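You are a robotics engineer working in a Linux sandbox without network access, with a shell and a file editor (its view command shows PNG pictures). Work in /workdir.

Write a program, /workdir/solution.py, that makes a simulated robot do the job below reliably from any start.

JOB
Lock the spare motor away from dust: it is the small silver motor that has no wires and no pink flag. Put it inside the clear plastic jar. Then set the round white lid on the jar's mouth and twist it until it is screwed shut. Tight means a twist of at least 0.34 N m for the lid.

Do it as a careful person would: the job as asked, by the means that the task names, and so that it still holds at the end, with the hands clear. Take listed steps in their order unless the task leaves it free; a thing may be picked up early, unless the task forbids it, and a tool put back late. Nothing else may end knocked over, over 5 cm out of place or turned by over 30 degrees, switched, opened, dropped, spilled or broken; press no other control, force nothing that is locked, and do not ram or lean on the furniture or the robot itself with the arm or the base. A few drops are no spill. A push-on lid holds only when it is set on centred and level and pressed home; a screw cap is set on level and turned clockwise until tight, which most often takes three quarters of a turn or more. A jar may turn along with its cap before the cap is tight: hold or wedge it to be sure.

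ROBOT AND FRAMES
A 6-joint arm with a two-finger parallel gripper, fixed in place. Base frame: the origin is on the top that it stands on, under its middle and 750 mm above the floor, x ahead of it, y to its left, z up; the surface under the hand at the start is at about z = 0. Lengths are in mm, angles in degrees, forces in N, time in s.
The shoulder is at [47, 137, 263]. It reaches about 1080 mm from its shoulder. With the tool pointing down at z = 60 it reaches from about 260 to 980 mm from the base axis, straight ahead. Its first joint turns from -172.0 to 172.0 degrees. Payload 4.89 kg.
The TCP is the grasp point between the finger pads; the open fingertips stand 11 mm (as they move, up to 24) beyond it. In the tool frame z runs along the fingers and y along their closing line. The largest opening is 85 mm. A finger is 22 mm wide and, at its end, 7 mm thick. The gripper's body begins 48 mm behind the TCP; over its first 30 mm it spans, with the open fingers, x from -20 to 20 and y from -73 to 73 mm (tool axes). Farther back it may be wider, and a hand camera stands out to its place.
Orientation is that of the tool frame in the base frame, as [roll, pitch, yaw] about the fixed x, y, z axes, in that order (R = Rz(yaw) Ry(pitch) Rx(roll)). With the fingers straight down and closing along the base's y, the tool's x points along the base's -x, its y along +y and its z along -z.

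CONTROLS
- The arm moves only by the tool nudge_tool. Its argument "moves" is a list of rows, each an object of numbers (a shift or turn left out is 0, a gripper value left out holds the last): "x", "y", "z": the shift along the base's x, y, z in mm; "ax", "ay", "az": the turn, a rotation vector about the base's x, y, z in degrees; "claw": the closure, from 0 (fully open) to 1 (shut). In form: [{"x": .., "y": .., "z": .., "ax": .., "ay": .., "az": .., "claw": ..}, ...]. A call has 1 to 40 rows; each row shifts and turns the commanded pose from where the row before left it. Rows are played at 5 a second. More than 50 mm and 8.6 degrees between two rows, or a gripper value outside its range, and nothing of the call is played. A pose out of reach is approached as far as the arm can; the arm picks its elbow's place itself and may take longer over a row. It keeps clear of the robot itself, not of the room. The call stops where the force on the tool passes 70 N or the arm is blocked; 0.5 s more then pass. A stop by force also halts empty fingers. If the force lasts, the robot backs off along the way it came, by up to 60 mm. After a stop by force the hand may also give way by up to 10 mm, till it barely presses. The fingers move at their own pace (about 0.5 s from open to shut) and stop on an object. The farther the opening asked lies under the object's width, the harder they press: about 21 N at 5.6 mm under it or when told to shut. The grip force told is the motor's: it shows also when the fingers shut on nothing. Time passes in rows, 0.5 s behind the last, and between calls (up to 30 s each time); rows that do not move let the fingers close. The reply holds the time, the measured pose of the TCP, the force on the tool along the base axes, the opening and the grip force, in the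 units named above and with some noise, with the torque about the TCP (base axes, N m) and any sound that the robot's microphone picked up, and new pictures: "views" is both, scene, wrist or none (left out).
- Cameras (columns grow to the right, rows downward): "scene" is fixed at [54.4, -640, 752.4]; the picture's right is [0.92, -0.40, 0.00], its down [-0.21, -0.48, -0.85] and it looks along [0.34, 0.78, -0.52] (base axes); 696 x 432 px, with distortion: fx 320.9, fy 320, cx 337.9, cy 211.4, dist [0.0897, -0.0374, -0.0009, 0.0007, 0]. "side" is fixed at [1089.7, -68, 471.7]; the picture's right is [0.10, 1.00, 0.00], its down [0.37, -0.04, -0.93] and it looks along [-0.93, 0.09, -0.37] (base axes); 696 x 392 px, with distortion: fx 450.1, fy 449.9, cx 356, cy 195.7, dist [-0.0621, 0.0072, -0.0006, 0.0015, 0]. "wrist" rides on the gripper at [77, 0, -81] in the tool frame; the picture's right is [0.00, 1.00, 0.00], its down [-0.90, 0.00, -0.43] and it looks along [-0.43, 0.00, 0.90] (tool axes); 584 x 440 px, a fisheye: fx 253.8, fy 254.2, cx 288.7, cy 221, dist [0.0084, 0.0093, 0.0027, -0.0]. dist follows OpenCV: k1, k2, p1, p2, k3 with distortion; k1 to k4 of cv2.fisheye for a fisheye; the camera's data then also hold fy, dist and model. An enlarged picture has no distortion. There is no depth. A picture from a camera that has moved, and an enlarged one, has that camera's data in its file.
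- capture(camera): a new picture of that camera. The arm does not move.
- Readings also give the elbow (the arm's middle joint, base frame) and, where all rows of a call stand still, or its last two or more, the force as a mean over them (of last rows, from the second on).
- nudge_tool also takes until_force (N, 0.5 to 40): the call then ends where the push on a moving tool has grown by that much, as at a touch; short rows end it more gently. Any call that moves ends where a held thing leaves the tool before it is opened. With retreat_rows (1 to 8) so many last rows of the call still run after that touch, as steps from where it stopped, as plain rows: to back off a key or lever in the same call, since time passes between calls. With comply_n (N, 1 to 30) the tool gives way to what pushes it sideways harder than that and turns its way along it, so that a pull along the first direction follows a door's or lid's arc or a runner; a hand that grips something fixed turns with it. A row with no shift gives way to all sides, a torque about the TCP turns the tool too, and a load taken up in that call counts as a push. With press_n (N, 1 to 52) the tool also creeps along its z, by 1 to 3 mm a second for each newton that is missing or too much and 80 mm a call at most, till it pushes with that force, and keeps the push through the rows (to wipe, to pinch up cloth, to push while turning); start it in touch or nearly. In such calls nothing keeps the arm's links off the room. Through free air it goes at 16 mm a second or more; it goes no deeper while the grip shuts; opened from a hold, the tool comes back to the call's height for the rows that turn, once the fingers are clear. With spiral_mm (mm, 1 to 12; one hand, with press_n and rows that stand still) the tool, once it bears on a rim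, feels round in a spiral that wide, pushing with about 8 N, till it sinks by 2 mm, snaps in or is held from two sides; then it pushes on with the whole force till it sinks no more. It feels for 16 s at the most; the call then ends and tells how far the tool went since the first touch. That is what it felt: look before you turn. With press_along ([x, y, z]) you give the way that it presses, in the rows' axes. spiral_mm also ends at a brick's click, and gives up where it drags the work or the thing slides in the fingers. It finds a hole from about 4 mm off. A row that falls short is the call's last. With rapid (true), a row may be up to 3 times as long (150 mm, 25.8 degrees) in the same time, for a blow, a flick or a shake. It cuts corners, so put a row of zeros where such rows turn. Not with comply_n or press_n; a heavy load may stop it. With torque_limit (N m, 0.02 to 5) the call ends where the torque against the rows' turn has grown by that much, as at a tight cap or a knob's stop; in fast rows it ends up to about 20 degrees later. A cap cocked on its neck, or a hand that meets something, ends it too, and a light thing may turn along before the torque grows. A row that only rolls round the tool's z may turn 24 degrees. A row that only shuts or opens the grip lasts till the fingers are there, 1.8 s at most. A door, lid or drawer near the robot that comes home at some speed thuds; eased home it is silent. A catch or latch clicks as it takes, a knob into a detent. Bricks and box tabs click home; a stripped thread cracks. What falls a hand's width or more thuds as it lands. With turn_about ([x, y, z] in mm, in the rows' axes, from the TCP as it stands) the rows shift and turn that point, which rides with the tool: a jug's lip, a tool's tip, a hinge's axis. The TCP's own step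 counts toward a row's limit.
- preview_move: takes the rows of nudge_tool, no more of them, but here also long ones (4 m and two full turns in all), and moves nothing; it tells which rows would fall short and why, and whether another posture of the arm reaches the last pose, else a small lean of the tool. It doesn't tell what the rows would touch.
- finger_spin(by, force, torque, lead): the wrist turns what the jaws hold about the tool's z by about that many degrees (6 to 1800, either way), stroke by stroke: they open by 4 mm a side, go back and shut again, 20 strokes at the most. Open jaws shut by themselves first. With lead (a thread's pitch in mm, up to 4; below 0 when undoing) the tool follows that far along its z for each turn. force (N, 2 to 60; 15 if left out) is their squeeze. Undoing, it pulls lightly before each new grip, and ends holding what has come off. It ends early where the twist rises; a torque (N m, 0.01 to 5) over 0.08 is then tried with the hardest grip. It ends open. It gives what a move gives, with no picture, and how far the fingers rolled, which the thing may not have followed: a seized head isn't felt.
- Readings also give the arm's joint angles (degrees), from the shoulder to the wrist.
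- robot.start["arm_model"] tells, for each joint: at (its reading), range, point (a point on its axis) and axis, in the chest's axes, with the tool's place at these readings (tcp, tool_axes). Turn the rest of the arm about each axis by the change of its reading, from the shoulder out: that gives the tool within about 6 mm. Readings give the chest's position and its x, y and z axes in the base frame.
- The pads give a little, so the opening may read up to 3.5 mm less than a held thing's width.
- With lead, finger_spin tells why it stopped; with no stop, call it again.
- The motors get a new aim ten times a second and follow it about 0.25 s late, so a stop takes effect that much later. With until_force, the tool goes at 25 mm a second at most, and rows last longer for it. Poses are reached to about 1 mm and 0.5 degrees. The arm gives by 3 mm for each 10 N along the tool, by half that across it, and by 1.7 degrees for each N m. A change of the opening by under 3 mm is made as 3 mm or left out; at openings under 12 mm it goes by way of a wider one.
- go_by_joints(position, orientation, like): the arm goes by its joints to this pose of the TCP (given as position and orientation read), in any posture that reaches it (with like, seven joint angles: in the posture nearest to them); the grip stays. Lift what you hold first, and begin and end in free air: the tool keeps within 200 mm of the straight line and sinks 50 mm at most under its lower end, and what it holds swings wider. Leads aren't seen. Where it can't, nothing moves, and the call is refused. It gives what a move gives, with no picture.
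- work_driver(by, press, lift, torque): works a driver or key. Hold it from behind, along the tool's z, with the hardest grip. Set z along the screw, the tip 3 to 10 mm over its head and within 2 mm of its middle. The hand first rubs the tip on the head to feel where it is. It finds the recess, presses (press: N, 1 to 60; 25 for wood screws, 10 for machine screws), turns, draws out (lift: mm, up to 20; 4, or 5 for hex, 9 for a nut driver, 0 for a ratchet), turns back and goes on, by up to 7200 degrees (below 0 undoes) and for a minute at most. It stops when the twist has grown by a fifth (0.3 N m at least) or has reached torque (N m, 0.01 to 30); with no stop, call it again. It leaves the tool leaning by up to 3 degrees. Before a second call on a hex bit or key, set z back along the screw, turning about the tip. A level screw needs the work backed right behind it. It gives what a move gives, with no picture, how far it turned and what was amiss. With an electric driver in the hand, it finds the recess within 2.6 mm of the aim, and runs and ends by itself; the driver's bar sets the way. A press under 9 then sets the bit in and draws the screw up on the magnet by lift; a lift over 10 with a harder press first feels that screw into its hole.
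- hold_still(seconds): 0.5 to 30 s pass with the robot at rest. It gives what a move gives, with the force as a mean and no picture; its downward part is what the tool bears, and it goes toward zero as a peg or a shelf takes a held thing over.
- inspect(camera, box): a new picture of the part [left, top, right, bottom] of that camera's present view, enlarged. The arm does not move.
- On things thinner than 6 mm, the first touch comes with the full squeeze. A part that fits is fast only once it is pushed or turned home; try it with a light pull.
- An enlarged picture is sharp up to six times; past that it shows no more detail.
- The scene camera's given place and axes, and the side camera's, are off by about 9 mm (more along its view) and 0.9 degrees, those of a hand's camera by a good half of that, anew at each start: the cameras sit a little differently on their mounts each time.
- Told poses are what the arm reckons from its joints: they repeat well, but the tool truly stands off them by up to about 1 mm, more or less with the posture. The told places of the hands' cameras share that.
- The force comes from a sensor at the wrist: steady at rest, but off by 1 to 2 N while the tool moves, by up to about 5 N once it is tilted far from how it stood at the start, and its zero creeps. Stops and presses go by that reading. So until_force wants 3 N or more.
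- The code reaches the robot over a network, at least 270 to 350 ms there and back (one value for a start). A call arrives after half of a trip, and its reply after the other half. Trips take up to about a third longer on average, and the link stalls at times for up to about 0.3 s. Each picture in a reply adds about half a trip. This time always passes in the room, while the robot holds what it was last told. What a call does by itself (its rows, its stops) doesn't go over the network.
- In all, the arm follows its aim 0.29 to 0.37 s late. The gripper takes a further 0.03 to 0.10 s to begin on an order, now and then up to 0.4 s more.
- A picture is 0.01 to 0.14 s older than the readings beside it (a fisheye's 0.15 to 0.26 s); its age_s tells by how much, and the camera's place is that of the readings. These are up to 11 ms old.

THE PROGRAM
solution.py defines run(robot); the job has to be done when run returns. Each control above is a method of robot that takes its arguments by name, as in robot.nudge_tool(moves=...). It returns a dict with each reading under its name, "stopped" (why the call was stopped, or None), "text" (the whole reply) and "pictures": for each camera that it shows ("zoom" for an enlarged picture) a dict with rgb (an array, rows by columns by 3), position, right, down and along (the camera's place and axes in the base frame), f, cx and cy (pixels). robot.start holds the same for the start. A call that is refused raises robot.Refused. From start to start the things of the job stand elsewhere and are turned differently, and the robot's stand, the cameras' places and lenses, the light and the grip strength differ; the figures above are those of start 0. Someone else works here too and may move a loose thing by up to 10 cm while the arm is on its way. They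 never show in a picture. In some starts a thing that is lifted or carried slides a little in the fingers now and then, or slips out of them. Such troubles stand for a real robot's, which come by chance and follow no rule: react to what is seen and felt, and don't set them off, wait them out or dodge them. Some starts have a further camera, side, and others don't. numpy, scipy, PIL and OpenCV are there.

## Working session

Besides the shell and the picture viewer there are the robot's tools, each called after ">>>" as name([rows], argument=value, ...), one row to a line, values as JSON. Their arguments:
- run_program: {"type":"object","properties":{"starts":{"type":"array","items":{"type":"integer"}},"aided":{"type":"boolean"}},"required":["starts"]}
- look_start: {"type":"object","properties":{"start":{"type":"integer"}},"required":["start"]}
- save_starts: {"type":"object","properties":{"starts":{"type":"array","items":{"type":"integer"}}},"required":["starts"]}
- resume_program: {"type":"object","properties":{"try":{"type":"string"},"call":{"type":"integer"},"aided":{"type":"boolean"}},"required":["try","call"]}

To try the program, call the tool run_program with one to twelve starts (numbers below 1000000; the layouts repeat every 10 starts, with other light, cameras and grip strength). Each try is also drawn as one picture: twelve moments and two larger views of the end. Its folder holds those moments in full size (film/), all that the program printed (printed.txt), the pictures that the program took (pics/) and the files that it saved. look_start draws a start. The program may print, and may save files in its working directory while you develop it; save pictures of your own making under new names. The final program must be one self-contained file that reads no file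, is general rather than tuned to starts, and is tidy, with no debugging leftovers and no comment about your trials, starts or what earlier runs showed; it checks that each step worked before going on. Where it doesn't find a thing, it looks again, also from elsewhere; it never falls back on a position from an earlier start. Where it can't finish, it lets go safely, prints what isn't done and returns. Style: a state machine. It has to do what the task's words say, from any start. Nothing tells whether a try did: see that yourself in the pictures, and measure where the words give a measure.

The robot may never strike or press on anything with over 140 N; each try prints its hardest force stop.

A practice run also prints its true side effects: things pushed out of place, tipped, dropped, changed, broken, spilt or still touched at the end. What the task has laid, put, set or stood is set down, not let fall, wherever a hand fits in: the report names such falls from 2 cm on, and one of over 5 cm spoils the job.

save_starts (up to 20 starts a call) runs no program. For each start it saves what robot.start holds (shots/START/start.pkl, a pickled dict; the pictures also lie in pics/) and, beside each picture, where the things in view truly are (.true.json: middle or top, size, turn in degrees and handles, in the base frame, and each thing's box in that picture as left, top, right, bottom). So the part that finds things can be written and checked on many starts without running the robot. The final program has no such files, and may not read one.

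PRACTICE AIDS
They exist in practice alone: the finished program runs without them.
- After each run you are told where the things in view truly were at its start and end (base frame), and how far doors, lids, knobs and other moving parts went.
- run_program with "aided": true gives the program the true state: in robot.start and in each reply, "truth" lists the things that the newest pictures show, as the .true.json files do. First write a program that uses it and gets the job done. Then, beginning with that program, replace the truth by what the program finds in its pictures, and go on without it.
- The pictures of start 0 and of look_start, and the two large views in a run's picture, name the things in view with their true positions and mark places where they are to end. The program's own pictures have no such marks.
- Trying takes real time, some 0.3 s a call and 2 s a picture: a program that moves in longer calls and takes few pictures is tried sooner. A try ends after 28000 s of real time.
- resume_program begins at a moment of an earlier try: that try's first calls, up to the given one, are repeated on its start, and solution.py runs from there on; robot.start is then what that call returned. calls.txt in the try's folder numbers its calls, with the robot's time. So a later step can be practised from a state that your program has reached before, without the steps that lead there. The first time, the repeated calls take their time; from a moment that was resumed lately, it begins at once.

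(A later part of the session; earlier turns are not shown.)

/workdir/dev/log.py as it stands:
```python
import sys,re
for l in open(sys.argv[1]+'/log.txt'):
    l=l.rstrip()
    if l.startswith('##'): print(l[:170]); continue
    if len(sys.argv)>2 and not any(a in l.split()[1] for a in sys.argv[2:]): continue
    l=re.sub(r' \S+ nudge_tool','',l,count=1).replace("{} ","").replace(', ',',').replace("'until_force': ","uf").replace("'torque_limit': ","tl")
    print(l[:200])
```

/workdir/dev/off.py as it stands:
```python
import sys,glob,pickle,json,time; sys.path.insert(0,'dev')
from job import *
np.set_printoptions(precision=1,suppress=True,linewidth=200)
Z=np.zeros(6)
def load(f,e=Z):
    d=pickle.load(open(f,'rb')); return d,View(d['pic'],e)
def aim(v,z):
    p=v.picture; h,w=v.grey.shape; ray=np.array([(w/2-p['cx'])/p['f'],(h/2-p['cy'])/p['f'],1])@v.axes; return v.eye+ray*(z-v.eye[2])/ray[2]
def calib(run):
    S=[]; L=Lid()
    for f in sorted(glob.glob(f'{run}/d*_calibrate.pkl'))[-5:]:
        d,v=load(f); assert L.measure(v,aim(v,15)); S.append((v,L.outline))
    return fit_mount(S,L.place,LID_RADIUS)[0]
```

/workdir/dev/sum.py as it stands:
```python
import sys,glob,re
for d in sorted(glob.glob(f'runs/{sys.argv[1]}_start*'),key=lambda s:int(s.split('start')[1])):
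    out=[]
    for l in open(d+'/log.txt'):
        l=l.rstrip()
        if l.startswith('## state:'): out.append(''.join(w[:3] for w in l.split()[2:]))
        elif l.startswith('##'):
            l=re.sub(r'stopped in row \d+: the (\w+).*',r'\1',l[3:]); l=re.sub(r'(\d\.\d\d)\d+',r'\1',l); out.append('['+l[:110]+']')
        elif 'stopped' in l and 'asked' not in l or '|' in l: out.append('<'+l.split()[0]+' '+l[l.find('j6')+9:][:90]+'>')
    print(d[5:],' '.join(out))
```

>>> run_program(starts=[1,2,3,4,5,6,7,8], aided=true)

```text
start 1: the program ran to its end; ended at 196 s after 115 calls; force stops 0; side effects: none; picture: runs/019_start1/film.png
truly, at the start (base frame, mm): spare motor middle [456.0, 73.0, 8.0], turned 145.0 degrees; parts jar middle [462.0, -311.0, 49.0], turned 84.0 degrees; left pad reverse key middle [569.0, -29.0, 25.0], slid to -0.0 (shut 0.0, open 2.0); left pad outer key middle [554.0, -16.0, 25.0], slid to -0.0 (shut 0.0, open 2.0); left pad inner key middle [582.0, -15.0, 25.0], slid to -0.0 (shut 0.0, open 2.0); left pad forward key middle [567.0, -2.0, 25.0], slid to -0.0 (shut 0.0, open 2.0); remote control lid middle [600.0, -20.0, 20.0], turned to -0.0 degrees (shut 0.0, open 125.0); right pad inner key middle [622.0, -9.0, 25.0], slid to -0.0 (shut 0.0, open 2.0); right pad reverse key middle [635.0, -22.0, 25.0], slid to -0.0 (shut 0.0, open 2.0); lithium cell middle [603.0, -40.0, 9.0], turned 6.0 degrees; right pad forward key middle [633.0, 6.0, 25.0], slid to -0.0 (shut 0.0, open 2.0); right pad outer key middle [647.0, -7.0, 25.0], slid to -0.0 (shut 0.0, open 2.0); remote control middle [601.0, -18.0, 10.0], turned 6.0 degrees; lid middle [650.0, -210.0, 8.0], turned 0.0 degrees; far small motor middle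 [604.0, 75.0, 8.0], turned -176.0 degrees; near small motor middle [667.0, 31.0, 8.0], turned -172.0 degrees
truly, at the end (base frame, mm): spare motor middle [465.0, -317.0, 12.0], turned 33.0 degrees; parts jar middle [463.0, -314.0, 49.0], turned 75.0 degrees; lid middle [463.0, -314.0, 94.0], turned 93.0 degrees; left pad reverse key middle [569.0, -29.0, 25.0], slid to -0.0 (shut 0.0, open 2.0); lithium cell middle [603.0, -40.0, 9.0], turned 6.0 degrees; left pad outer key middle [554.0, -16.0, 25.0], slid to -0.0 (shut 0.0, open 2.0); left pad inner key middle [582.0, -15.0, 25.0], slid to -0.0 (shut 0.0, open 2.0); remote control lid middle [600.0, -20.0, 20.0], turned to -0.0 degrees (shut 0.0, open 125.0); right pad reverse key middle [635.0, -22.0, 25.0], slid to -0.0 (shut 0.0, open 2.0); left pad forward key middle [567.0, -2.0, 25.0], slid to -0.0 (shut 0.0, open 2.0); remote control middle [601.0, -18.0, 10.0], turned 6.0 degrees; right pad inner key middle [622.0, -9.0, 25.0], slid to -0.0 (shut 0.0, open 2.0); right pad outer key middle [647.0, -7.0, 25.0], slid to -0.0 (shut 0.0, open 2.0); right pad forward key middle [633.0, 6.0, 25.0], slid to -0.0 (shut 0.0, open 2.0); near small motor flag middle [667.0, 26.0, 8.0], turned to -0.0 degrees (shut 0.0, open 360.0); near small motor middle [667.0, 31.0, 8.0], turned -172.0 degrees
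truly, parts that move: left pad reverse key slides from 0 (shut) to 2 (open) mm: -0 at the start, -0 to -0 on the way, -0 at the end; left pad outer key slides from 0 (shut) to 2 (open) mm: -0 at the start, -0 to -0 on the way, -0 at the end; left pad inner key slides from 0 (shut) to 2 (open) mm: -0 at the start, -0 to -0 on the way, -0 at the end; left pad forward key slides from 0 (shut) to 2 (open) mm: -0 at the start, -0 to -0 on the way, -0 at the end; remote control lid turns from 0 (shut) to 125 (open) degrees: -0 at the start, -0 to -0 on the way, -0 at the end; right pad inner key slides from 0 (shut) to 2 (open) mm: -0 at the start, -0 to -0 on the way, -0 at the end; right pad reverse key slides from 0 (shut) to 2 (open) mm: -0 at the start, -0 to -0 on the way, -0 at the end; right pad forward key slides from 0 (shut) to 2 (open) mm: -0 at the start, -0 to -0 on the way, -0 at the end
done

start 2: the program ran to its end; ended at 181 s after 103 calls; force stops 0; side effects: none; picture: runs/019_start2/film.png
truly, at the start (base frame, mm): spare motor middle [479.0, 185.0, 8.0], turned -55.0 degrees; parts jar middle [300.0, -260.0, 49.0], turned -90.0 degrees; lid middle [600.0, -210.0, 8.0], turned 0.0 degrees
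truly, at the end (base frame, mm): spare motor middle [299.0, -257.0, 12.0], turned -177.0 degrees; parts jar middle [301.0, -262.0, 49.0], turned -116.0 degrees; lid middle [301.0, -262.0, 94.0], turned 71.0 degrees; left pad reverse key middle [519.0, -29.0, 25.0], slid to -0.0 (shut 0.0, open 2.0); left pad outer key middle [504.0, -16.0, 25.0], slid to -0.0 (shut 0.0, open 2.0); left pad inner key middle [532.0, -15.0, 25.0], slid to -0.0 (shut 0.0, open 2.0); lithium cell middle [553.0, -40.0, 9.0], turned 6.0 degrees; left pad forward key middle [517.0, -2.0, 25.0], slid to -0.0 (shut 0.0, open 2.0); remote control lid middle [550.0, -20.0, 20.0], turned to -0.0 degrees (shut 0.0, open 125.0); remote control middle [551.0, -18.0, 10.0], turned 6.0 degrees; right pad reverse key middle [585.0, -22.0, 25.0], slid to -0.0 (shut 0.0, open 2.0); right pad inner key middle [572.0, -9.0, 25.0], slid to -0.0 (shut 0.0, open 2.0); right pad outer key middle [597.0, -7.0, 25.0], slid to -0.0 (shut 0.0, open 2.0); right pad forward key middle [583.0, 6.0, 25.0], slid to -0.0 (shut 0.0, open 2.0)
truly, parts that move: left pad outer key slides from 0 (shut) to 2 (open) mm: -0 at the start, -0 to -0 on the way, -0 at the end; left pad reverse key slides from 0 (shut) to 2 (open) mm: -0 at the start, -0 to -0 on the way, -0 at the end; left pad forward key slides from 0 (shut) to 2 (open) mm: -0 at the start, -0 to -0 on the way, -0 at the end; left pad inner key slides from 0 (shut) to 2 (open) mm: -0 at the start, -0 to -0 on the way, -0 at the end; remote control lid turns from 0 (shut) to 125 (open) degrees: -0 at the start, -0 to -0 on the way, -0 at the end; right pad inner key slides from 0 (shut) to 2 (open) mm: -0 at the start, -0 to -0 on the way, -0 at the end; right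 pad reverse key slides from 0 (shut) to 2 (open) mm: -0 at the start, -0 to -0 on the way, -0 at the end; right pad forward key slides from 0 (shut) to 2 (open) mm: -0 at the start, -0 to -0 on the way, -0 at the end
done

start 3: the program ran to its end; ended at 178 s after 98 calls; force stops 0; side effects: none; picture: runs/019_start3/film.png
truly, at the start (base frame, mm): spare motor middle [488.0, 1.0, 8.0], turned -21.0 degrees; parts jar middle [321.0, -109.0, 49.0], turned 9.0 degrees; lid middle [650.0, -210.0, 8.0], turned 0.0 degrees; left pad reverse key middle [569.0, -29.0, 25.0], slid to -0.0 (shut 0.0, open 2.0)
truly, at the end (base frame, mm): spare motor middle [322.0, -109.0, 12.0], turned -139.0 degrees; parts jar middle [323.0, -111.0, 49.0], turned 3.0 degrees; lid middle [323.0, -111.0, 94.0], turned 91.0 degrees; spare motor shaft middle [334.0, -123.0, 12.0], turned to 0.0 degrees (shut 0.0, open 360.0); left pad outer key middle [554.0, -16.0, 25.0], slid to -0.0 (shut 0.0, open 2.0); left pad reverse key middle [569.0, -29.0, 25.0], slid to -0.0 (shut 0.0, open 2.0); left pad forward key middle [567.0, -2.0, 25.0], slid to -0.0 (shut 0.0, open 2.0); left pad inner key middle [582.0, -15.0, 25.0], slid to -0.0 (shut 0.0, open 2.0); remote control lid middle [600.0, -20.0, 20.0], turned to -0.0 degrees (shut 0.0, open 125.0); lithium cell middle [603.0, -40.0, 9.0], turned 6.0 degrees; remote control middle [601.0, -18.0, 10.0], turned 6.0 degrees; right pad inner key middle [622.0, -9.0, 25.0], slid to -0.0 (shut 0.0, open 2.0); bottle cap middle [341.0, 130.0, 10.0], turned 30.0 degrees; right pad reverse key middle [635.0, -22.0, 25.0], slid to -0.0 (shut 0.0, open 2.0); bottle cap middle [287.0, 130.0, 10.0], turned 0.0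 degrees; right pad forward key middle [633.0, 6.0, 25.0], slid to -0.0 (shut 0.0, open 2.0)
truly, parts that move: left pad reverse key slides from 0 (shut) to 2 (open) mm: -0 at the start, -0 to -0 on the way, -0 at the end; left pad outer key slides from 0 (shut) to 2 (open) mm: -0 at the start, -0 to -0 on the way, -0 at the end; left pad forward key slides from 0 (shut) to 2 (open) mm: -0 at the start, -0 to -0 on the way, -0 at the end; left pad inner key slides from 0 (shut) to 2 (open) mm: -0 at the start, -0 to -0 on the way, -0 at the end; remote control lid turns from 0 (shut) to 125 (open) degrees: -0 at the start, -0 to -0 on the way, -0 at the end; right pad inner key slides from 0 (shut) to 2 (open) mm: -0 at the start, -0 to -0 on the way, -0 at the end; right pad reverse key slides from 0 (shut) to 2 (open) mm: -0 at the start, -0 to -0 on the way, -0 at the end; right pad forward key slides from 0 (shut) to 2 (open) mm: -0 at the start, -0 to -0 on the way, -0 at the end
done

start 4: the program ran to its end; ended at 204 s after 120 calls; force stops 0; side effects: none; picture: runs/019_start4/film.png
truly, at the start (base frame, mm): spare motor middle [409.0, 59.0, 8.0], turned -59.0 degrees; parts jar middle [287.0, -205.0, 49.0], turned -3.0 degrees
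truly, at the end (base frame, mm): spare motor middle [291.0, -203.0, 12.0], turned 164.0 degrees; parts jar middle [289.0, -204.0, 49.0], turned -51.0 degrees; lid middle [289.0, -204.0, 94.0], turned 52.0 degrees; spare motor shaft middle [286.0, -221.0, 12.0], turned to 0.0 degrees (shut 0.0, open 360.0); left pad outer key middle [554.0, -16.0, 25.0], slid to -0.0 (shut 0.0, open 2.0); left pad reverse key middle [569.0, -29.0, 25.0], slid to -0.0 (shut 0.0, open 2.0); left pad forward key middle [567.0, -2.0, 25.0], slid to -0.0 (shut 0.0, open 2.0); left pad inner key middle [582.0, -15.0, 25.0], slid to -0.0 (shut 0.0, open 2.0); lithium cell middle [603.0, -40.0, 9.0], turned 6.0 degrees; remote control lid middle [600.0, -20.0, 20.0], turned to -0.0 degrees (shut 0.0, open 125.0); remote control middle [601.0, -18.0, 10.0], turned 6.0 degrees; right pad inner key middle [622.0, -9.0, 25.0], slid to -0.0 (shut 0.0, open 2.0); right pad reverse key middle [635.0, -22.0, 25.0], slid to -0.0 (shut 0.0, open 2.0); bottle cap middle [341.0, 130.0, 10.0], turned 30.0 degrees; bottle cap middle [287.0, 130.0, 10.0], turned 0.0 degrees; right pad forward key middle [633.0, 6.0, 25.0], slid to -0.0 (shut 0.0, open 2.0)
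truly, parts that move: left pad outer key slides from 0 (shut) to 2 (open) mm: -0 at the start, -0 to -0 on the way, -0 at the end; left pad reverse key slides from 0 (shut) to 2 (open) mm: -0 at the start, -0 to -0 on the way, -0 at the end; left pad forward key slides from 0 (shut) to 2 (open) mm: -0 at the start, -0 to -0 on the way, -0 at the end; left pad inner key slides from 0 (shut) to 2 (open) mm: -0 at the start, -0 to -0 on the way, -0 at the end; remote control lid turns from 0 (shut) to 125 (open) degrees: -0 at the start, -0 to -0 on the way, -0 at the end; right pad inner key slides from 0 (shut) to 2 (open) mm: -0 at the start, -0 to -0 on the way, -0 at the end; right pad reverse key slides from 0 (shut) to 2 (open) mm: -0 at the start, -0 to -0 on the way, -0 at the end; right pad forward key slides from 0 (shut) to 2 (open) mm: -0 at the start, -0 to -0 on the way, -0 at the end
done

start 5: the program ran to its end; ended at 173 s after 97 calls; force stops 0; side effects: none; picture: runs/019_start5/film.png
truly, at the start (base frame, mm): spare motor middle [486.0, 54.0, 8.0], turned -19.0 degrees; parts jar middle [369.0, -205.0, 49.0], turned -147.0 degrees; left pad forward key middle [567.0, -2.0, 25.0], slid to -0.0 (shut 0.0, open 2.0); left pad outer key middle [554.0, -16.0, 25.0], slid to -0.0 (shut 0.0, open 2.0); left pad inner key middle [582.0, -15.0, 25.0], slid to -0.0 (shut 0.0, open 2.0); left pad reverse key middle [569.0, -29.0, 25.0], slid to -0.0 (shut 0.0, open 2.0); far small motor middle [604.0, 75.0, 8.0], turned -176.0 degrees; right pad forward key middle [633.0, 6.0, 25.0], slid to -0.0 (shut 0.0, open 2.0); right pad inner key middle [622.0, -9.0, 25.0], slid to -0.0 (shut 0.0, open 2.0); remote control lid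 middle [600.0, -20.0, 20.0], turned to -0.0 degrees (shut 0.0, open 125.0); tape roll middle [480.0, 155.0, 5.0], turned 0.0 degrees; far gear motor middle [622.0, 86.0, 5.0], turned 176.0 degrees; green and black wire middle [623.0, 94.0, 4.0]; blue and red wire middle [624.0, 96.0, 3.0]; right pad outer key middle [647.0, -7.0, 25.0], slid to -0.0 (shut 0.0, open 2.0); right pad reverse key middle [635.0, -22.0, 25.0], slid to -0.0 (shut 0.0, open 2.0)
truly, at the end (base frame, mm): spare motor middle [368.0, -206.0, 12.0], turned -141.0 degrees; parts jar middle [369.0, -206.0, 49.0], turned -153.0 degrees; lid middle [369.0, -206.0, 94.0], turned 100.0 degrees; left pad reverse key middle [569.0, -29.0, 25.0], slid to -0.0 (shut 0.0, open 2.0); left pad outer key middle [554.0, -16.0, 25.0], slid to -0.0 (shut 0.0, open 2.0); left pad inner key middle [582.0, -15.0, 25.0], slid to -0.0 (shut 0.0, open 2.0); left pad forward key middle [567.0, -2.0, 25.0], slid to -0.0 (shut 0.0, open 2.0); lithium cell middle [603.0, -40.0, 9.0], turned 6.0 degrees; remote control lid middle [600.0, -20.0, 20.0], turned to -0.0 degrees (shut 0.0, open 125.0); remote control middle [601.0, -18.0, 10.0], turned 6.0 degrees; right pad reverse key middle [635.0, -22.0, 25.0], slid to -0.0 (shut 0.0, open 2.0); right pad inner key middle [622.0, -9.0, 25.0], slid to -0.0 (shut 0.0, open 2.0); right pad outer key middle [647.0, -7.0, 25.0], slid to -0.0 (shut 0.0, open 2.0); right pad forward key middle [633.0, 6.0, 25.0], slid to -0.0 (shut 0.0, open 2.0); far small motor flag middle [604.0, 70.0, 8.0], turned to 0.0 degrees (shut 0.0, open 360.0); far small motor middle [604.0, 75.0, 8.0], turned -176.0 degrees
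truly, parts that move: left pad forward key slides from 0 (shut) to 2 (open) mm: -0 at the start, -0 to -0 on the way, -0 at the end; left pad outer key slides from 0 (shut) to 2 (open) mm: -0 at the start, -0 to -0 on the way, -0 at the end; left pad inner key slides from 0 (shut) to 2 (open) mm: -0 at the start, -0 to -0 on the way, -0 at the end; left pad reverse key slides from 0 (shut) to 2 (open) mm: -0 at the start, -0 to -0 on the way, -0 at the end; right pad forward key slides from 0 (shut) to 2 (open) mm: -0 at the start, -0 to -0 on the way, -0 at the end; right pad inner key slides from 0 (shut) to 2 (open) mm: -0 at the start, -0 to -0 on the way, -0 at the end; remote control lid turns from 0 (shut) to 125 (open) degrees: -0 at the start, -0 to -0 on the way, -0 at the end; right pad outer key slides from 0 (shut) to 2 (open) mm: -0 at the start, -0 to -0 on the way, -0 at the end
done

start 6: the program ran to its end; ended at 174 s after 118 calls; force stops 0; side effects: scrap jar/cap is still touched; picture: runs/019_start6/film.png
truly, at the start (base frame, mm): spare motor middle [419.0, -58.0, 8.0], turned 84.0 degrees; parts jar middle [256.0, -213.0, 49.0], turned 57.0 degrees
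truly, at the end (base frame, mm): spare motor middle [326.0, -245.0, 12.0], turned 34.0 degrees; parts jar middle [326.0, -244.0, 49.0], turned 57.0 degrees; lid middle [326.0, -244.0, 152.0], turned 6.0 degrees; spare motor shaft middle [316.0, -229.0, 12.0], turned to -0.0 degrees (shut 0.0, open 360.0); left pad reverse key middle [469.0, -29.0, 25.0], slid to -0.0 (shut 0.0, open 2.0); left pad outer key middle [454.0, -16.0, 25.0], slid to -0.0 (shut 0.0, open 2.0); left pad inner key middle [482.0, -15.0, 25.0], slid to -0.0 (shut 0.0, open 2.0); lithium cell middle [503.0, -40.0, 9.0], turned 6.0 degrees; left pad forward key middle [467.0, -2.0, 25.0], slid to -0.0 (shut 0.0, open 2.0); remote control lid middle [500.0, -20.0, 20.0], turned to -0.0 degrees (shut 0.0, open 125.0); remote control middle [501.0, -18.0, 10.0], turned 6.0 degrees; right pad reverse key middle [535.0, -22.0, 25.0], slid to -0.0 (shut 0.0, open 2.0); right pad inner key middle [522.0, -9.0, 25.0], slid to -0.0 (shut 0.0, open 2.0); right pad outer key middle [547.0, -7.0, 25.0], slid to -0.0 (shut 0.0, open 2.0); right pad forward key middle [533.0, 6.0, 25.0], slid to -0.0 (shut 0.0, open 2.0); far small motor middle [504.0, 75.0, 8.0], turned -176.0 degrees
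truly, parts that move: left pad reverse key slides from 0 (shut) to 2 (open) mm: -0 at the start, -0 to -0 on the way, -0 at the end; left pad inner key slides from 0 (shut) to 2 (open) mm: -0 at the start, -0 to -0 on the way, -0 at the end; left pad outer key slides from 0 (shut) to 2 (open) mm: -0 at the start, -0 to -0 on the way, -0 at the end; left pad forward key slides from 0 (shut) to 2 (open) mm: -0 at the start, -0 to -0 on the way, -0 at the end; right pad inner key slides from 0 (shut) to 2 (open) mm: -0 at the start, -0 to -0 on the way, -0 at the end; right pad reverse key slides from 0 (shut) to 2 (open) mm: -0 at the start, -0 to -0 on the way, -0 at the end; remote control lid turns from 0 (shut) to 125 (open) degrees: -0 at the start, -0 to -0 on the way, -0 at the end; right pad forward key slides from 0 (shut) to 2 (open) mm: -0 at the start, -0 to -0 on the way, -0 at the end
not done: the lid is not on the jar, the lid is not tight

start 7: the program ran to its end; ended at 196 s after 113 calls; force stops 0; side effects: none; picture: runs/019_start7/film.png
truly, at the start (base frame, mm): spare motor middle [375.0, -50.0, 8.0], turned -137.0 degrees; parts jar middle [364.0, -214.0, 49.0], turned -103.0 degrees; wall lamp switch middle [470.0, 416.0, 559.0], turned to 12.0 degrees (shut -12.0, open 12.0); tape roll middle [480.0, 158.0, 5.0], turned 0.0 degrees; bottle cap middle [341.0, 171.0, 10.0], turned 90.0 degrees; bottle cap middle [341.0, 130.0, 10.0], turned 30.0 degrees; left pad forward key middle [567.0, -2.0, 25.0], slid to -0.0 (shut 0.0, open 2.0); far small motor middle [604.0, 75.0, 8.0], turned -176.0 degrees; left pad outer key middle [554.0, -16.0, 25.0], slid to -0.0 (shut 0.0, open 2.0); blue and red wire middle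 [624.0, 96.0, 3.0]; green and black wire middle [623.0, 94.0, 4.0]; parts tray middle [315.0, 150.0, 11.0], turned -4.0 degrees; green and black wire middle [637.0, 130.0, 3.0]; far gear motor middle [622.0, 86.0, 5.0], turned 176.0 degrees; blue and red wire middle [638.0, 129.0, 3.0]; left pad inner key middle [582.0, -15.0, 25.0], slid to -0.0 (shut 0.0, open 2.0)
truly, at the end (base frame, mm): spare motor middle [365.0, -215.0, 12.0], turned -149.0 degrees; parts jar middle [365.0, -217.0, 49.0], turned -111.0 degrees; lid middle [365.0, -217.0, 94.0], turned 93.0 degrees; spare motor shaft middle [374.0, -231.0, 12.0], turned to -0.0 degrees (shut 0.0, open 360.0); left pad reverse key middle [569.0, -29.0, 25.0], slid to -0.0 (shut 0.0, open 2.0); left pad outer key middle [554.0, -16.0, 25.0], slid to -0.0 (shut 0.0, open 2.0); left pad inner key middle [582.0, -15.0, 25.0], slid to -0.0 (shut 0.0, open 2.0); left pad forward key middle [567.0, -2.0, 25.0], slid to -0.0 (shut 0.0, open 2.0); lithium cell middle [603.0, -40.0, 9.0], turned 6.0 degrees; remote control lid middle [600.0, -20.0, 20.0], turned to -0.0 degrees (shut 0.0, open 125.0); remote control middle [601.0, -18.0, 10.0], turned 6.0 degrees; right pad reverse key middle [635.0, -22.0, 25.0], slid to -0.0 (shut 0.0, open 2.0); right pad inner key middle [622.0, -9.0, 25.0], slid to -0.0 (shut 0.0, open 2.0); right pad outer key middle [647.0, -7.0, 25.0], slid to -0.0 (shut 0.0, open 2.0); right pad forward key middle [633.0, 6.0, 25.0], slid to -0.0 (shut 0.0, open 2.0); far small motor flag middle [604.0, 70.0, 8.0], turned to 0.0 degrees (shut 0.0, open 360.0)
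truly, parts that move: wall lamp switch turns from -12 (shut) to 12 (open) degrees: 12 at the start, 12 to 12 on the way, 12 at the end; left pad forward key slides from 0 (shut) to 2 (open) mm: -0 at the start, -0 to -0 on the way, -0 at the end; left pad outer key slides from 0 (shut) to 2 (open) mm: -0 at the start, -0 to -0 on the way, -0 at the end; left pad inner key slides from 0 (shut) to 2 (open) mm: -0 at the start, -0 to -0 on the way, -0 at the end; left pad reverse key slides from 0 (shut) to 2 (open) mm: -0 at the start, -0 to -0 on the way, -0 at the end; remote control lid turns from 0 (shut) to 125 (open) degrees: -0 at the start, -0 to -0 on the way, -0 at the end; right pad inner key slides from 0 (shut) to 2 (open) mm: -0 at the start, -0 to -0 on the way, -0 at the end; right pad reverse key slides from 0 (shut) to 2 (open) mm: -0 at the start, -0 to -0 on the way, -0 at the end
done

start 8: the program ran to its end; ended at 174 s after 97 calls; force stops 0; side effects: none; picture: runs/019_start8/film.png
truly, at the start (base frame, mm): spare motor middle [536.0, -90.0, 8.0], turned 168.0 degrees; parts jar middle [425.0, -214.0, 49.0], turned -95.0 degrees; wall lamp switch middle [420.0, 416.0, 559.0], turned to 12.0 degrees (shut -12.0, open 12.0); tape roll middle [430.0, 181.0, 5.0], turned 0.0 degrees; left pad forward key middle [517.0, -2.0, 25.0], slid to -0.0 (shut 0.0, open 2.0); left pad outer key middle [504.0, -16.0, 25.0], slid to -0.0 (shut 0.0, open 2.0); left pad inner key middle [532.0, -15.0, 25.0], slid to -0.0 (shut 0.0, open 2.0); bottle cap middle [291.0, 130.0, 10.0], turned 30.0 degrees; far small motor middle [554.0, 75.0, 8.0], turned -176.0 degrees; left pad reverse key middle [519.0, -29.0, 25.0], slid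 to -0.0 (shut 0.0, open 2.0); bottle cap middle [291.0, 171.0, 10.0], turned 90.0 degrees; far gear motor middle [572.0, 86.0, 5.0], turned 176.0 degrees; green and black wire middle [573.0, 94.0, 4.0]; blue and red wire middle [574.0, 96.0, 3.0]; right pad forward key middle [583.0, 6.0, 25.0], slid to -0.0 (shut 0.0, open 2.0); right pad inner key middle [572.0, -9.0, 25.0], slid to -0.0 (shut 0.0, open 2.0)
truly, at the end (base frame, mm): spare motor middle [427.0, -216.0, 12.0], turned -154.0 degrees; parts jar middle [425.0, -215.0, 49.0], turned -116.0 degrees; lid middle [425.0, -215.0, 94.0], turned 72.0 degrees; spare motor shaft middle [435.0, -233.0, 12.0], turned to 0.0 degrees (shut 0.0, open 360.0); left pad reverse key middle [519.0, -29.0, 25.0], slid to -0.0 (shut 0.0, open 2.0); left pad outer key middle [504.0, -16.0, 25.0], slid to -0.0 (shut 0.0, open 2.0); lithium cell middle [553.0, -40.0, 9.0], turned 6.0 degrees; left pad inner key middle [532.0, -15.0, 25.0], slid to -0.0 (shut 0.0, open 2.0); remote control lid middle [550.0, -20.0, 20.0], turned to -0.0 degrees (shut 0.0, open 125.0); left pad forward key middle [517.0, -2.0, 25.0], slid to -0.0 (shut 0.0, open 2.0); right pad reverse key middle [585.0, -22.0, 25.0], slid to -0.0 (shut 0.0, open 2.0); right pad inner key middle [572.0, -9.0, 25.0], slid to -0.0 (shut 0.0, open 2.0); remote control middle [551.0, -18.0, 10.0], turned 6.0 degrees; right pad outer key middle [597.0, -7.0, 25.0], slid to -0.0 (shut 0.0, open 2.0); right pad forward key middle [583.0, 6.0, 25.0], slid to -0.0 (shut 0.0, open 2.0); near small motor flag middle [617.0, 26.0, 8.0], turned to -0.0 degrees (shut 0.0, open 360.0)
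truly, parts that move: wall lamp switch turns from -12 (shut) to 12 (open) degrees: 12 at the start, 12 to 12 on the way, 12 at the end; left pad forward key slides from 0 (shut) to 2 (open) mm: -0 at the start, -0 to -0 on the way, -0 at the end; left pad outer key slides from 0 (shut) to 2 (open) mm: -0 at the start, -0 to -0 on the way, -0 at the end; left pad inner key slides from 0 (shut) to 2 (open) mm: -0 at the start, -0 to -0 on the way, -0 at the end; left pad reverse key slides from 0 (shut) to 2 (open) mm: -0 at the start, -0 to -0 on the way, -0 at the end; right pad forward key slides from 0 (shut) to 2 (open) mm: -0 at the start, -0 to -0 on the way, -0 at the end; right pad inner key slides from 0 (shut) to 2 (open) mm: -0 at the start, -0 to -0 on the way, -0 at the end; remote control lid turns from 0 (shut) to 125 (open) degrees: -0 at the start, -0 to -0 on the way, -0 at the end
done
```

```bash
cd /workdir && python3 dev/sum.py 019
```

```text
019_start1 cal finthi picmot picmot putmot [released at 84.7 23.5] chemot [motor score 0.85 [ 2.8 -2.6  0. ]] piclid setlid [lid touch True 0.0] rundow [turned 254.39 torque] tig [tighten touch True [-0.1 -0.3  0.2]] [stroke 13.69 torque] [tighten touch True [-0.4  0.  -0.3]] [stroke 1.19 torque] [done] [FINAL [463.0, -314.0, 49.0] 75.0 [463.0, -314.0, 94.0] 93.0 0 [465.0, -317.0, 12.0]]
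019_start2 cal finthi picmot putmot [released at 85.4 23.2] chemot [motor score 0.85 [-3.  2.  0.]] piclid setlid [lid touch True 7.59] setlid [lid touch True 0.79] rundow [turned 264.89 torque] tig [tighten touch True [-0.5  0.3  0.4]] [stroke 25.68 torque] [tighten touch True [-0.   0.2  0.2]] [stroke 0.48 torque] [done] [FINAL [301.0, -262.0, 49.0] -116.0 [301.0, -262.0, 94.0] 71.0 0 [299.0, -257.0, 12.0]]
019_start3 cal finthi picmot putmot [released at 84.8 23.5] chemot [motor score 0.86 [-0.4  2.   0. ]] piclid setlid [lid touch True -0.20] rundow [turned 251.79 torque] tig [tighten touch True [ 0.1 -0.   0.1]] [stroke 8.91 torque] [tighten touch True [-0.4 -0.3  0.1]] [stroke 3.20 torque] [done] [FINAL [323.0, -111.0, 49.0] 3.0 [323.0, -111.0, 94.0] 91.0 0 [322.0, -109.0, 12.0]]
019_start4 cal finthi picmot putmot [released at 85.7 22.7] chemot [motor score 0.87 [-0.  2.  0.]] piclid setlid [lid touch True 7.89] setlid [lid touch True 7.29] setlid [lid touch True 7.09] setlid [lid touch True 0.29] rundow [turned 273.09 torque] tig [tighten touch True [0.1 0.  0.1]] [stroke 39.10 None] <110 opped in row 4: the held thing left the tool; the commanded pose is now the measured one> [tighten touch True [-0.2 -0.3 -0.2]] [stroke 0.59 torque] [done] [FINAL [289.0, -204.0, 49.0] -51.0 [289.0, -204.0, 94.0] 52.0 0 [291.0, -203.0, 12.0]]
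019_start5 cal finthi picmot putmot [released at 85.7 23.6] chemot [motor score 0.83 [-1.  -0.2  0. ]] piclid setlid [lid touch True -0.20] rundow [turned 249.80 torque] tig [tighten touch True [-0.3  0.5  0.4]] [stroke 9.30 torque] [tighten touch True [ 0.4 -0.2  0.3]] [stroke 1.88 torque] [done] [FINAL [369.0, -206.0, 49.0] -153.0 [369.0, -206.0, 94.0] 100.0 0 [368.0, -206.0, 12.0]]
019_start6 cal finthi picmot <37 stopped in row 4: the held thing left the tool; the commanded pose is now the measured one> [slipped] chemot [motor score 0.42 [-23.6 -26.8   0. ]] picmot putmot [released at 84.4 23.2] chemot [motor score 0.87 [ 0.4 -0.6  0. ]] piclid setlid [lid touch False -5.70] setlid [lid touch False -5.70] setlid [lid touch False -5.5] setlid [lid touch False -5.5] [not done: the lid is not on the jar, the lid is not tight] [FINAL [326.0, -244.0, 49.0] 57.0 [326.0, -244.0, 152.0] 6.0 2 [326.0, -245.0, 12.0]]
019_start7 cal finthi picmot putmot [released at 84.8 23.1] chemot [motor score 0.86 [-0.   1.4  0. ]] piclid setlid [lid touch True 8.70] setlid [lid touch True 8.79] setlid [lid touch True 0.20] rundow [turned 251.5 torque] tig [tighten touch True [-0.1 -0.3  0.3]] [stroke 15.38 torque] [tighten touch True [ 0.6 -0.2 -0.1]] [stroke 0.99 torque] [done] [FINAL [365.0, -217.0, 49.0] -111.0 [365.0, -217.0, 94.0] 93.0 0 [365.0, -215.0, 12.0]]
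019_start8 cal finthi picmot putmot [released at 86.8 23.6] chemot [motor score 0.83 [ 3.  -1.6  0. ]] piclid setlid [lid touch True -5.30] rundow [turned 246.29 torque] tig [tighten touch True [0.2 1.  1. ]] [stroke 39.10 None] <87 opped in row 4: the held thing left the tool; the commanded pose is now the measured one> [tighten touch True [-0.2  0.1  1. ]] [stroke 0.68 torque] [done] [FINAL [425.0, -215.0, 49.0] -116.0 [425.0, -215.0, 94.0] 72.0 0 [427.0, -216.0, 12.0]]
```

```bash
cd /workdir && cat > dev/t9.py <<'E'
from off import *
for run in sorted(glob.glob(f'runs/{sys.argv[1]}_start*')):
    out=[]; prev=None
    for f in sorted(glob.glob(f'{run}/d*_lid.pkl')+glob.glob(f'{run}/d*_put_motor.pkl')):
        d=pickle.load(open(f,'rb')); name='lid' if 'lid' in f else 'spare motor'
        L=d['truth'].get(name); r=d['last']
        if not L or r['grip_force']<10: continue
        R=Rotation.from_euler('xyz',r['orientation'],degrees=True); q=R.inv().apply(np.array(L['centre'])-r['position'])
        if np.linalg.norm(q)>45: continue
        key=np.r_[q,L.get('tilt',0)]
        if prev is None or np.abs(key-prev).max()>1.6: out.append(f"{f.split('/')[-1][1:4]}{name[0]} {q} t{L.get('tilt')}")
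        prev=key
    print(run[9:],' | '.join(out))
E
python3 dev/t9.py 019;  python3 dev/log.py runs/019_start6 set | head -20 | cut -c1-150
```

```text
start1 053s [-3.   0.2 18.6] t0 | 077l [-1.   0.7 11.8] t0
start2 035s [ 3.2 -0.1 20.5] t0 | 059l [-0.4  0.3 12.1] t1 | 069l [-0.6 -0.2 11.8] t4
start3 038s [ 2.8  0.3 19.1] t0 | 063l [-0.7  0.1 12. ] t0
start4 038s [ 3.8 -0.1 19.5] t1 | 062l [-0.3  0.1 12.2] t0
start5 040s [ 1.8  0.7 19.1] t0 | 062l [ 0.2 -0.9 11.8] t0
start6 065s [-1.7  0.5 18.9] t0 | 087l [ 0.1 -0.1 11.5] t0 | 092l [-0.4  0.4  8.7] t1 | 094l [-0.4 -0.2  5.3] t1 | 097l [-0.2  0.5 -1.3] t2
start7 036s [ 2.6 -0.6 20.1] t0 | 061l [-0.2 -0.  11.6] t0
start8 038s [-2.5  0.5 19.6] t1 | 061l [-0.3 -0.1 11.5] t0 | 066l [-0.9  0.1  6.4] t0
## state: calibrate
## state: find things
## state: pick motor
## slipped
## state: check motor
## motor score 0.42912447452545166 [-23.6 -26.8   0. ]
## state: pick motor
## state: put motor
## released at 84.4 23.2
## state: check motor
## motor score 0.8705645203590393 [ 0.4 -0.6  0. ]
## state: pick lid
## state: set lid
89 set_lid TRUTH {'lid': ([550.0,-210.0,138.0],0.0,0)}
90 6 t 138.4 p [329.7,-203.0,149.4] o [-180.0,-0.4,-96.2] F [0.0,-0.3,-0.3] Tz 0.01 w 66.8 33.1 j6 -143.9
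91 2 t 139.9 p [330.4,-203.5,131.7] o [179.8,0.3,-96.2] F [-0.3,-0.2,0.0] Tz 0.02 w 66.8 33.1 j6 -144.1
92 set_lid TRUTH {'lid': ([330.0,-203.0,123.0],6.0,1)}
93 4 t 142.3 p [325.8,-244.4,128.3] o [-180.0,-0.2,-96.2] F [0.1,0.1,-0.1] Tz 0.01 w 66.8 31.6 j6 -148.1
94 set_lid TRUTH {'lid': ([326.0,-244.0,123.0],6.0,1)}
95 7 {uf5} t 145.2 p [326.3,-243.6,103.2] o [-180.0,-0.2,-96.2] F [-0.1,-0.3,0.2] Tz 0.0 w 66.8 32.2 j6 -148.0
```

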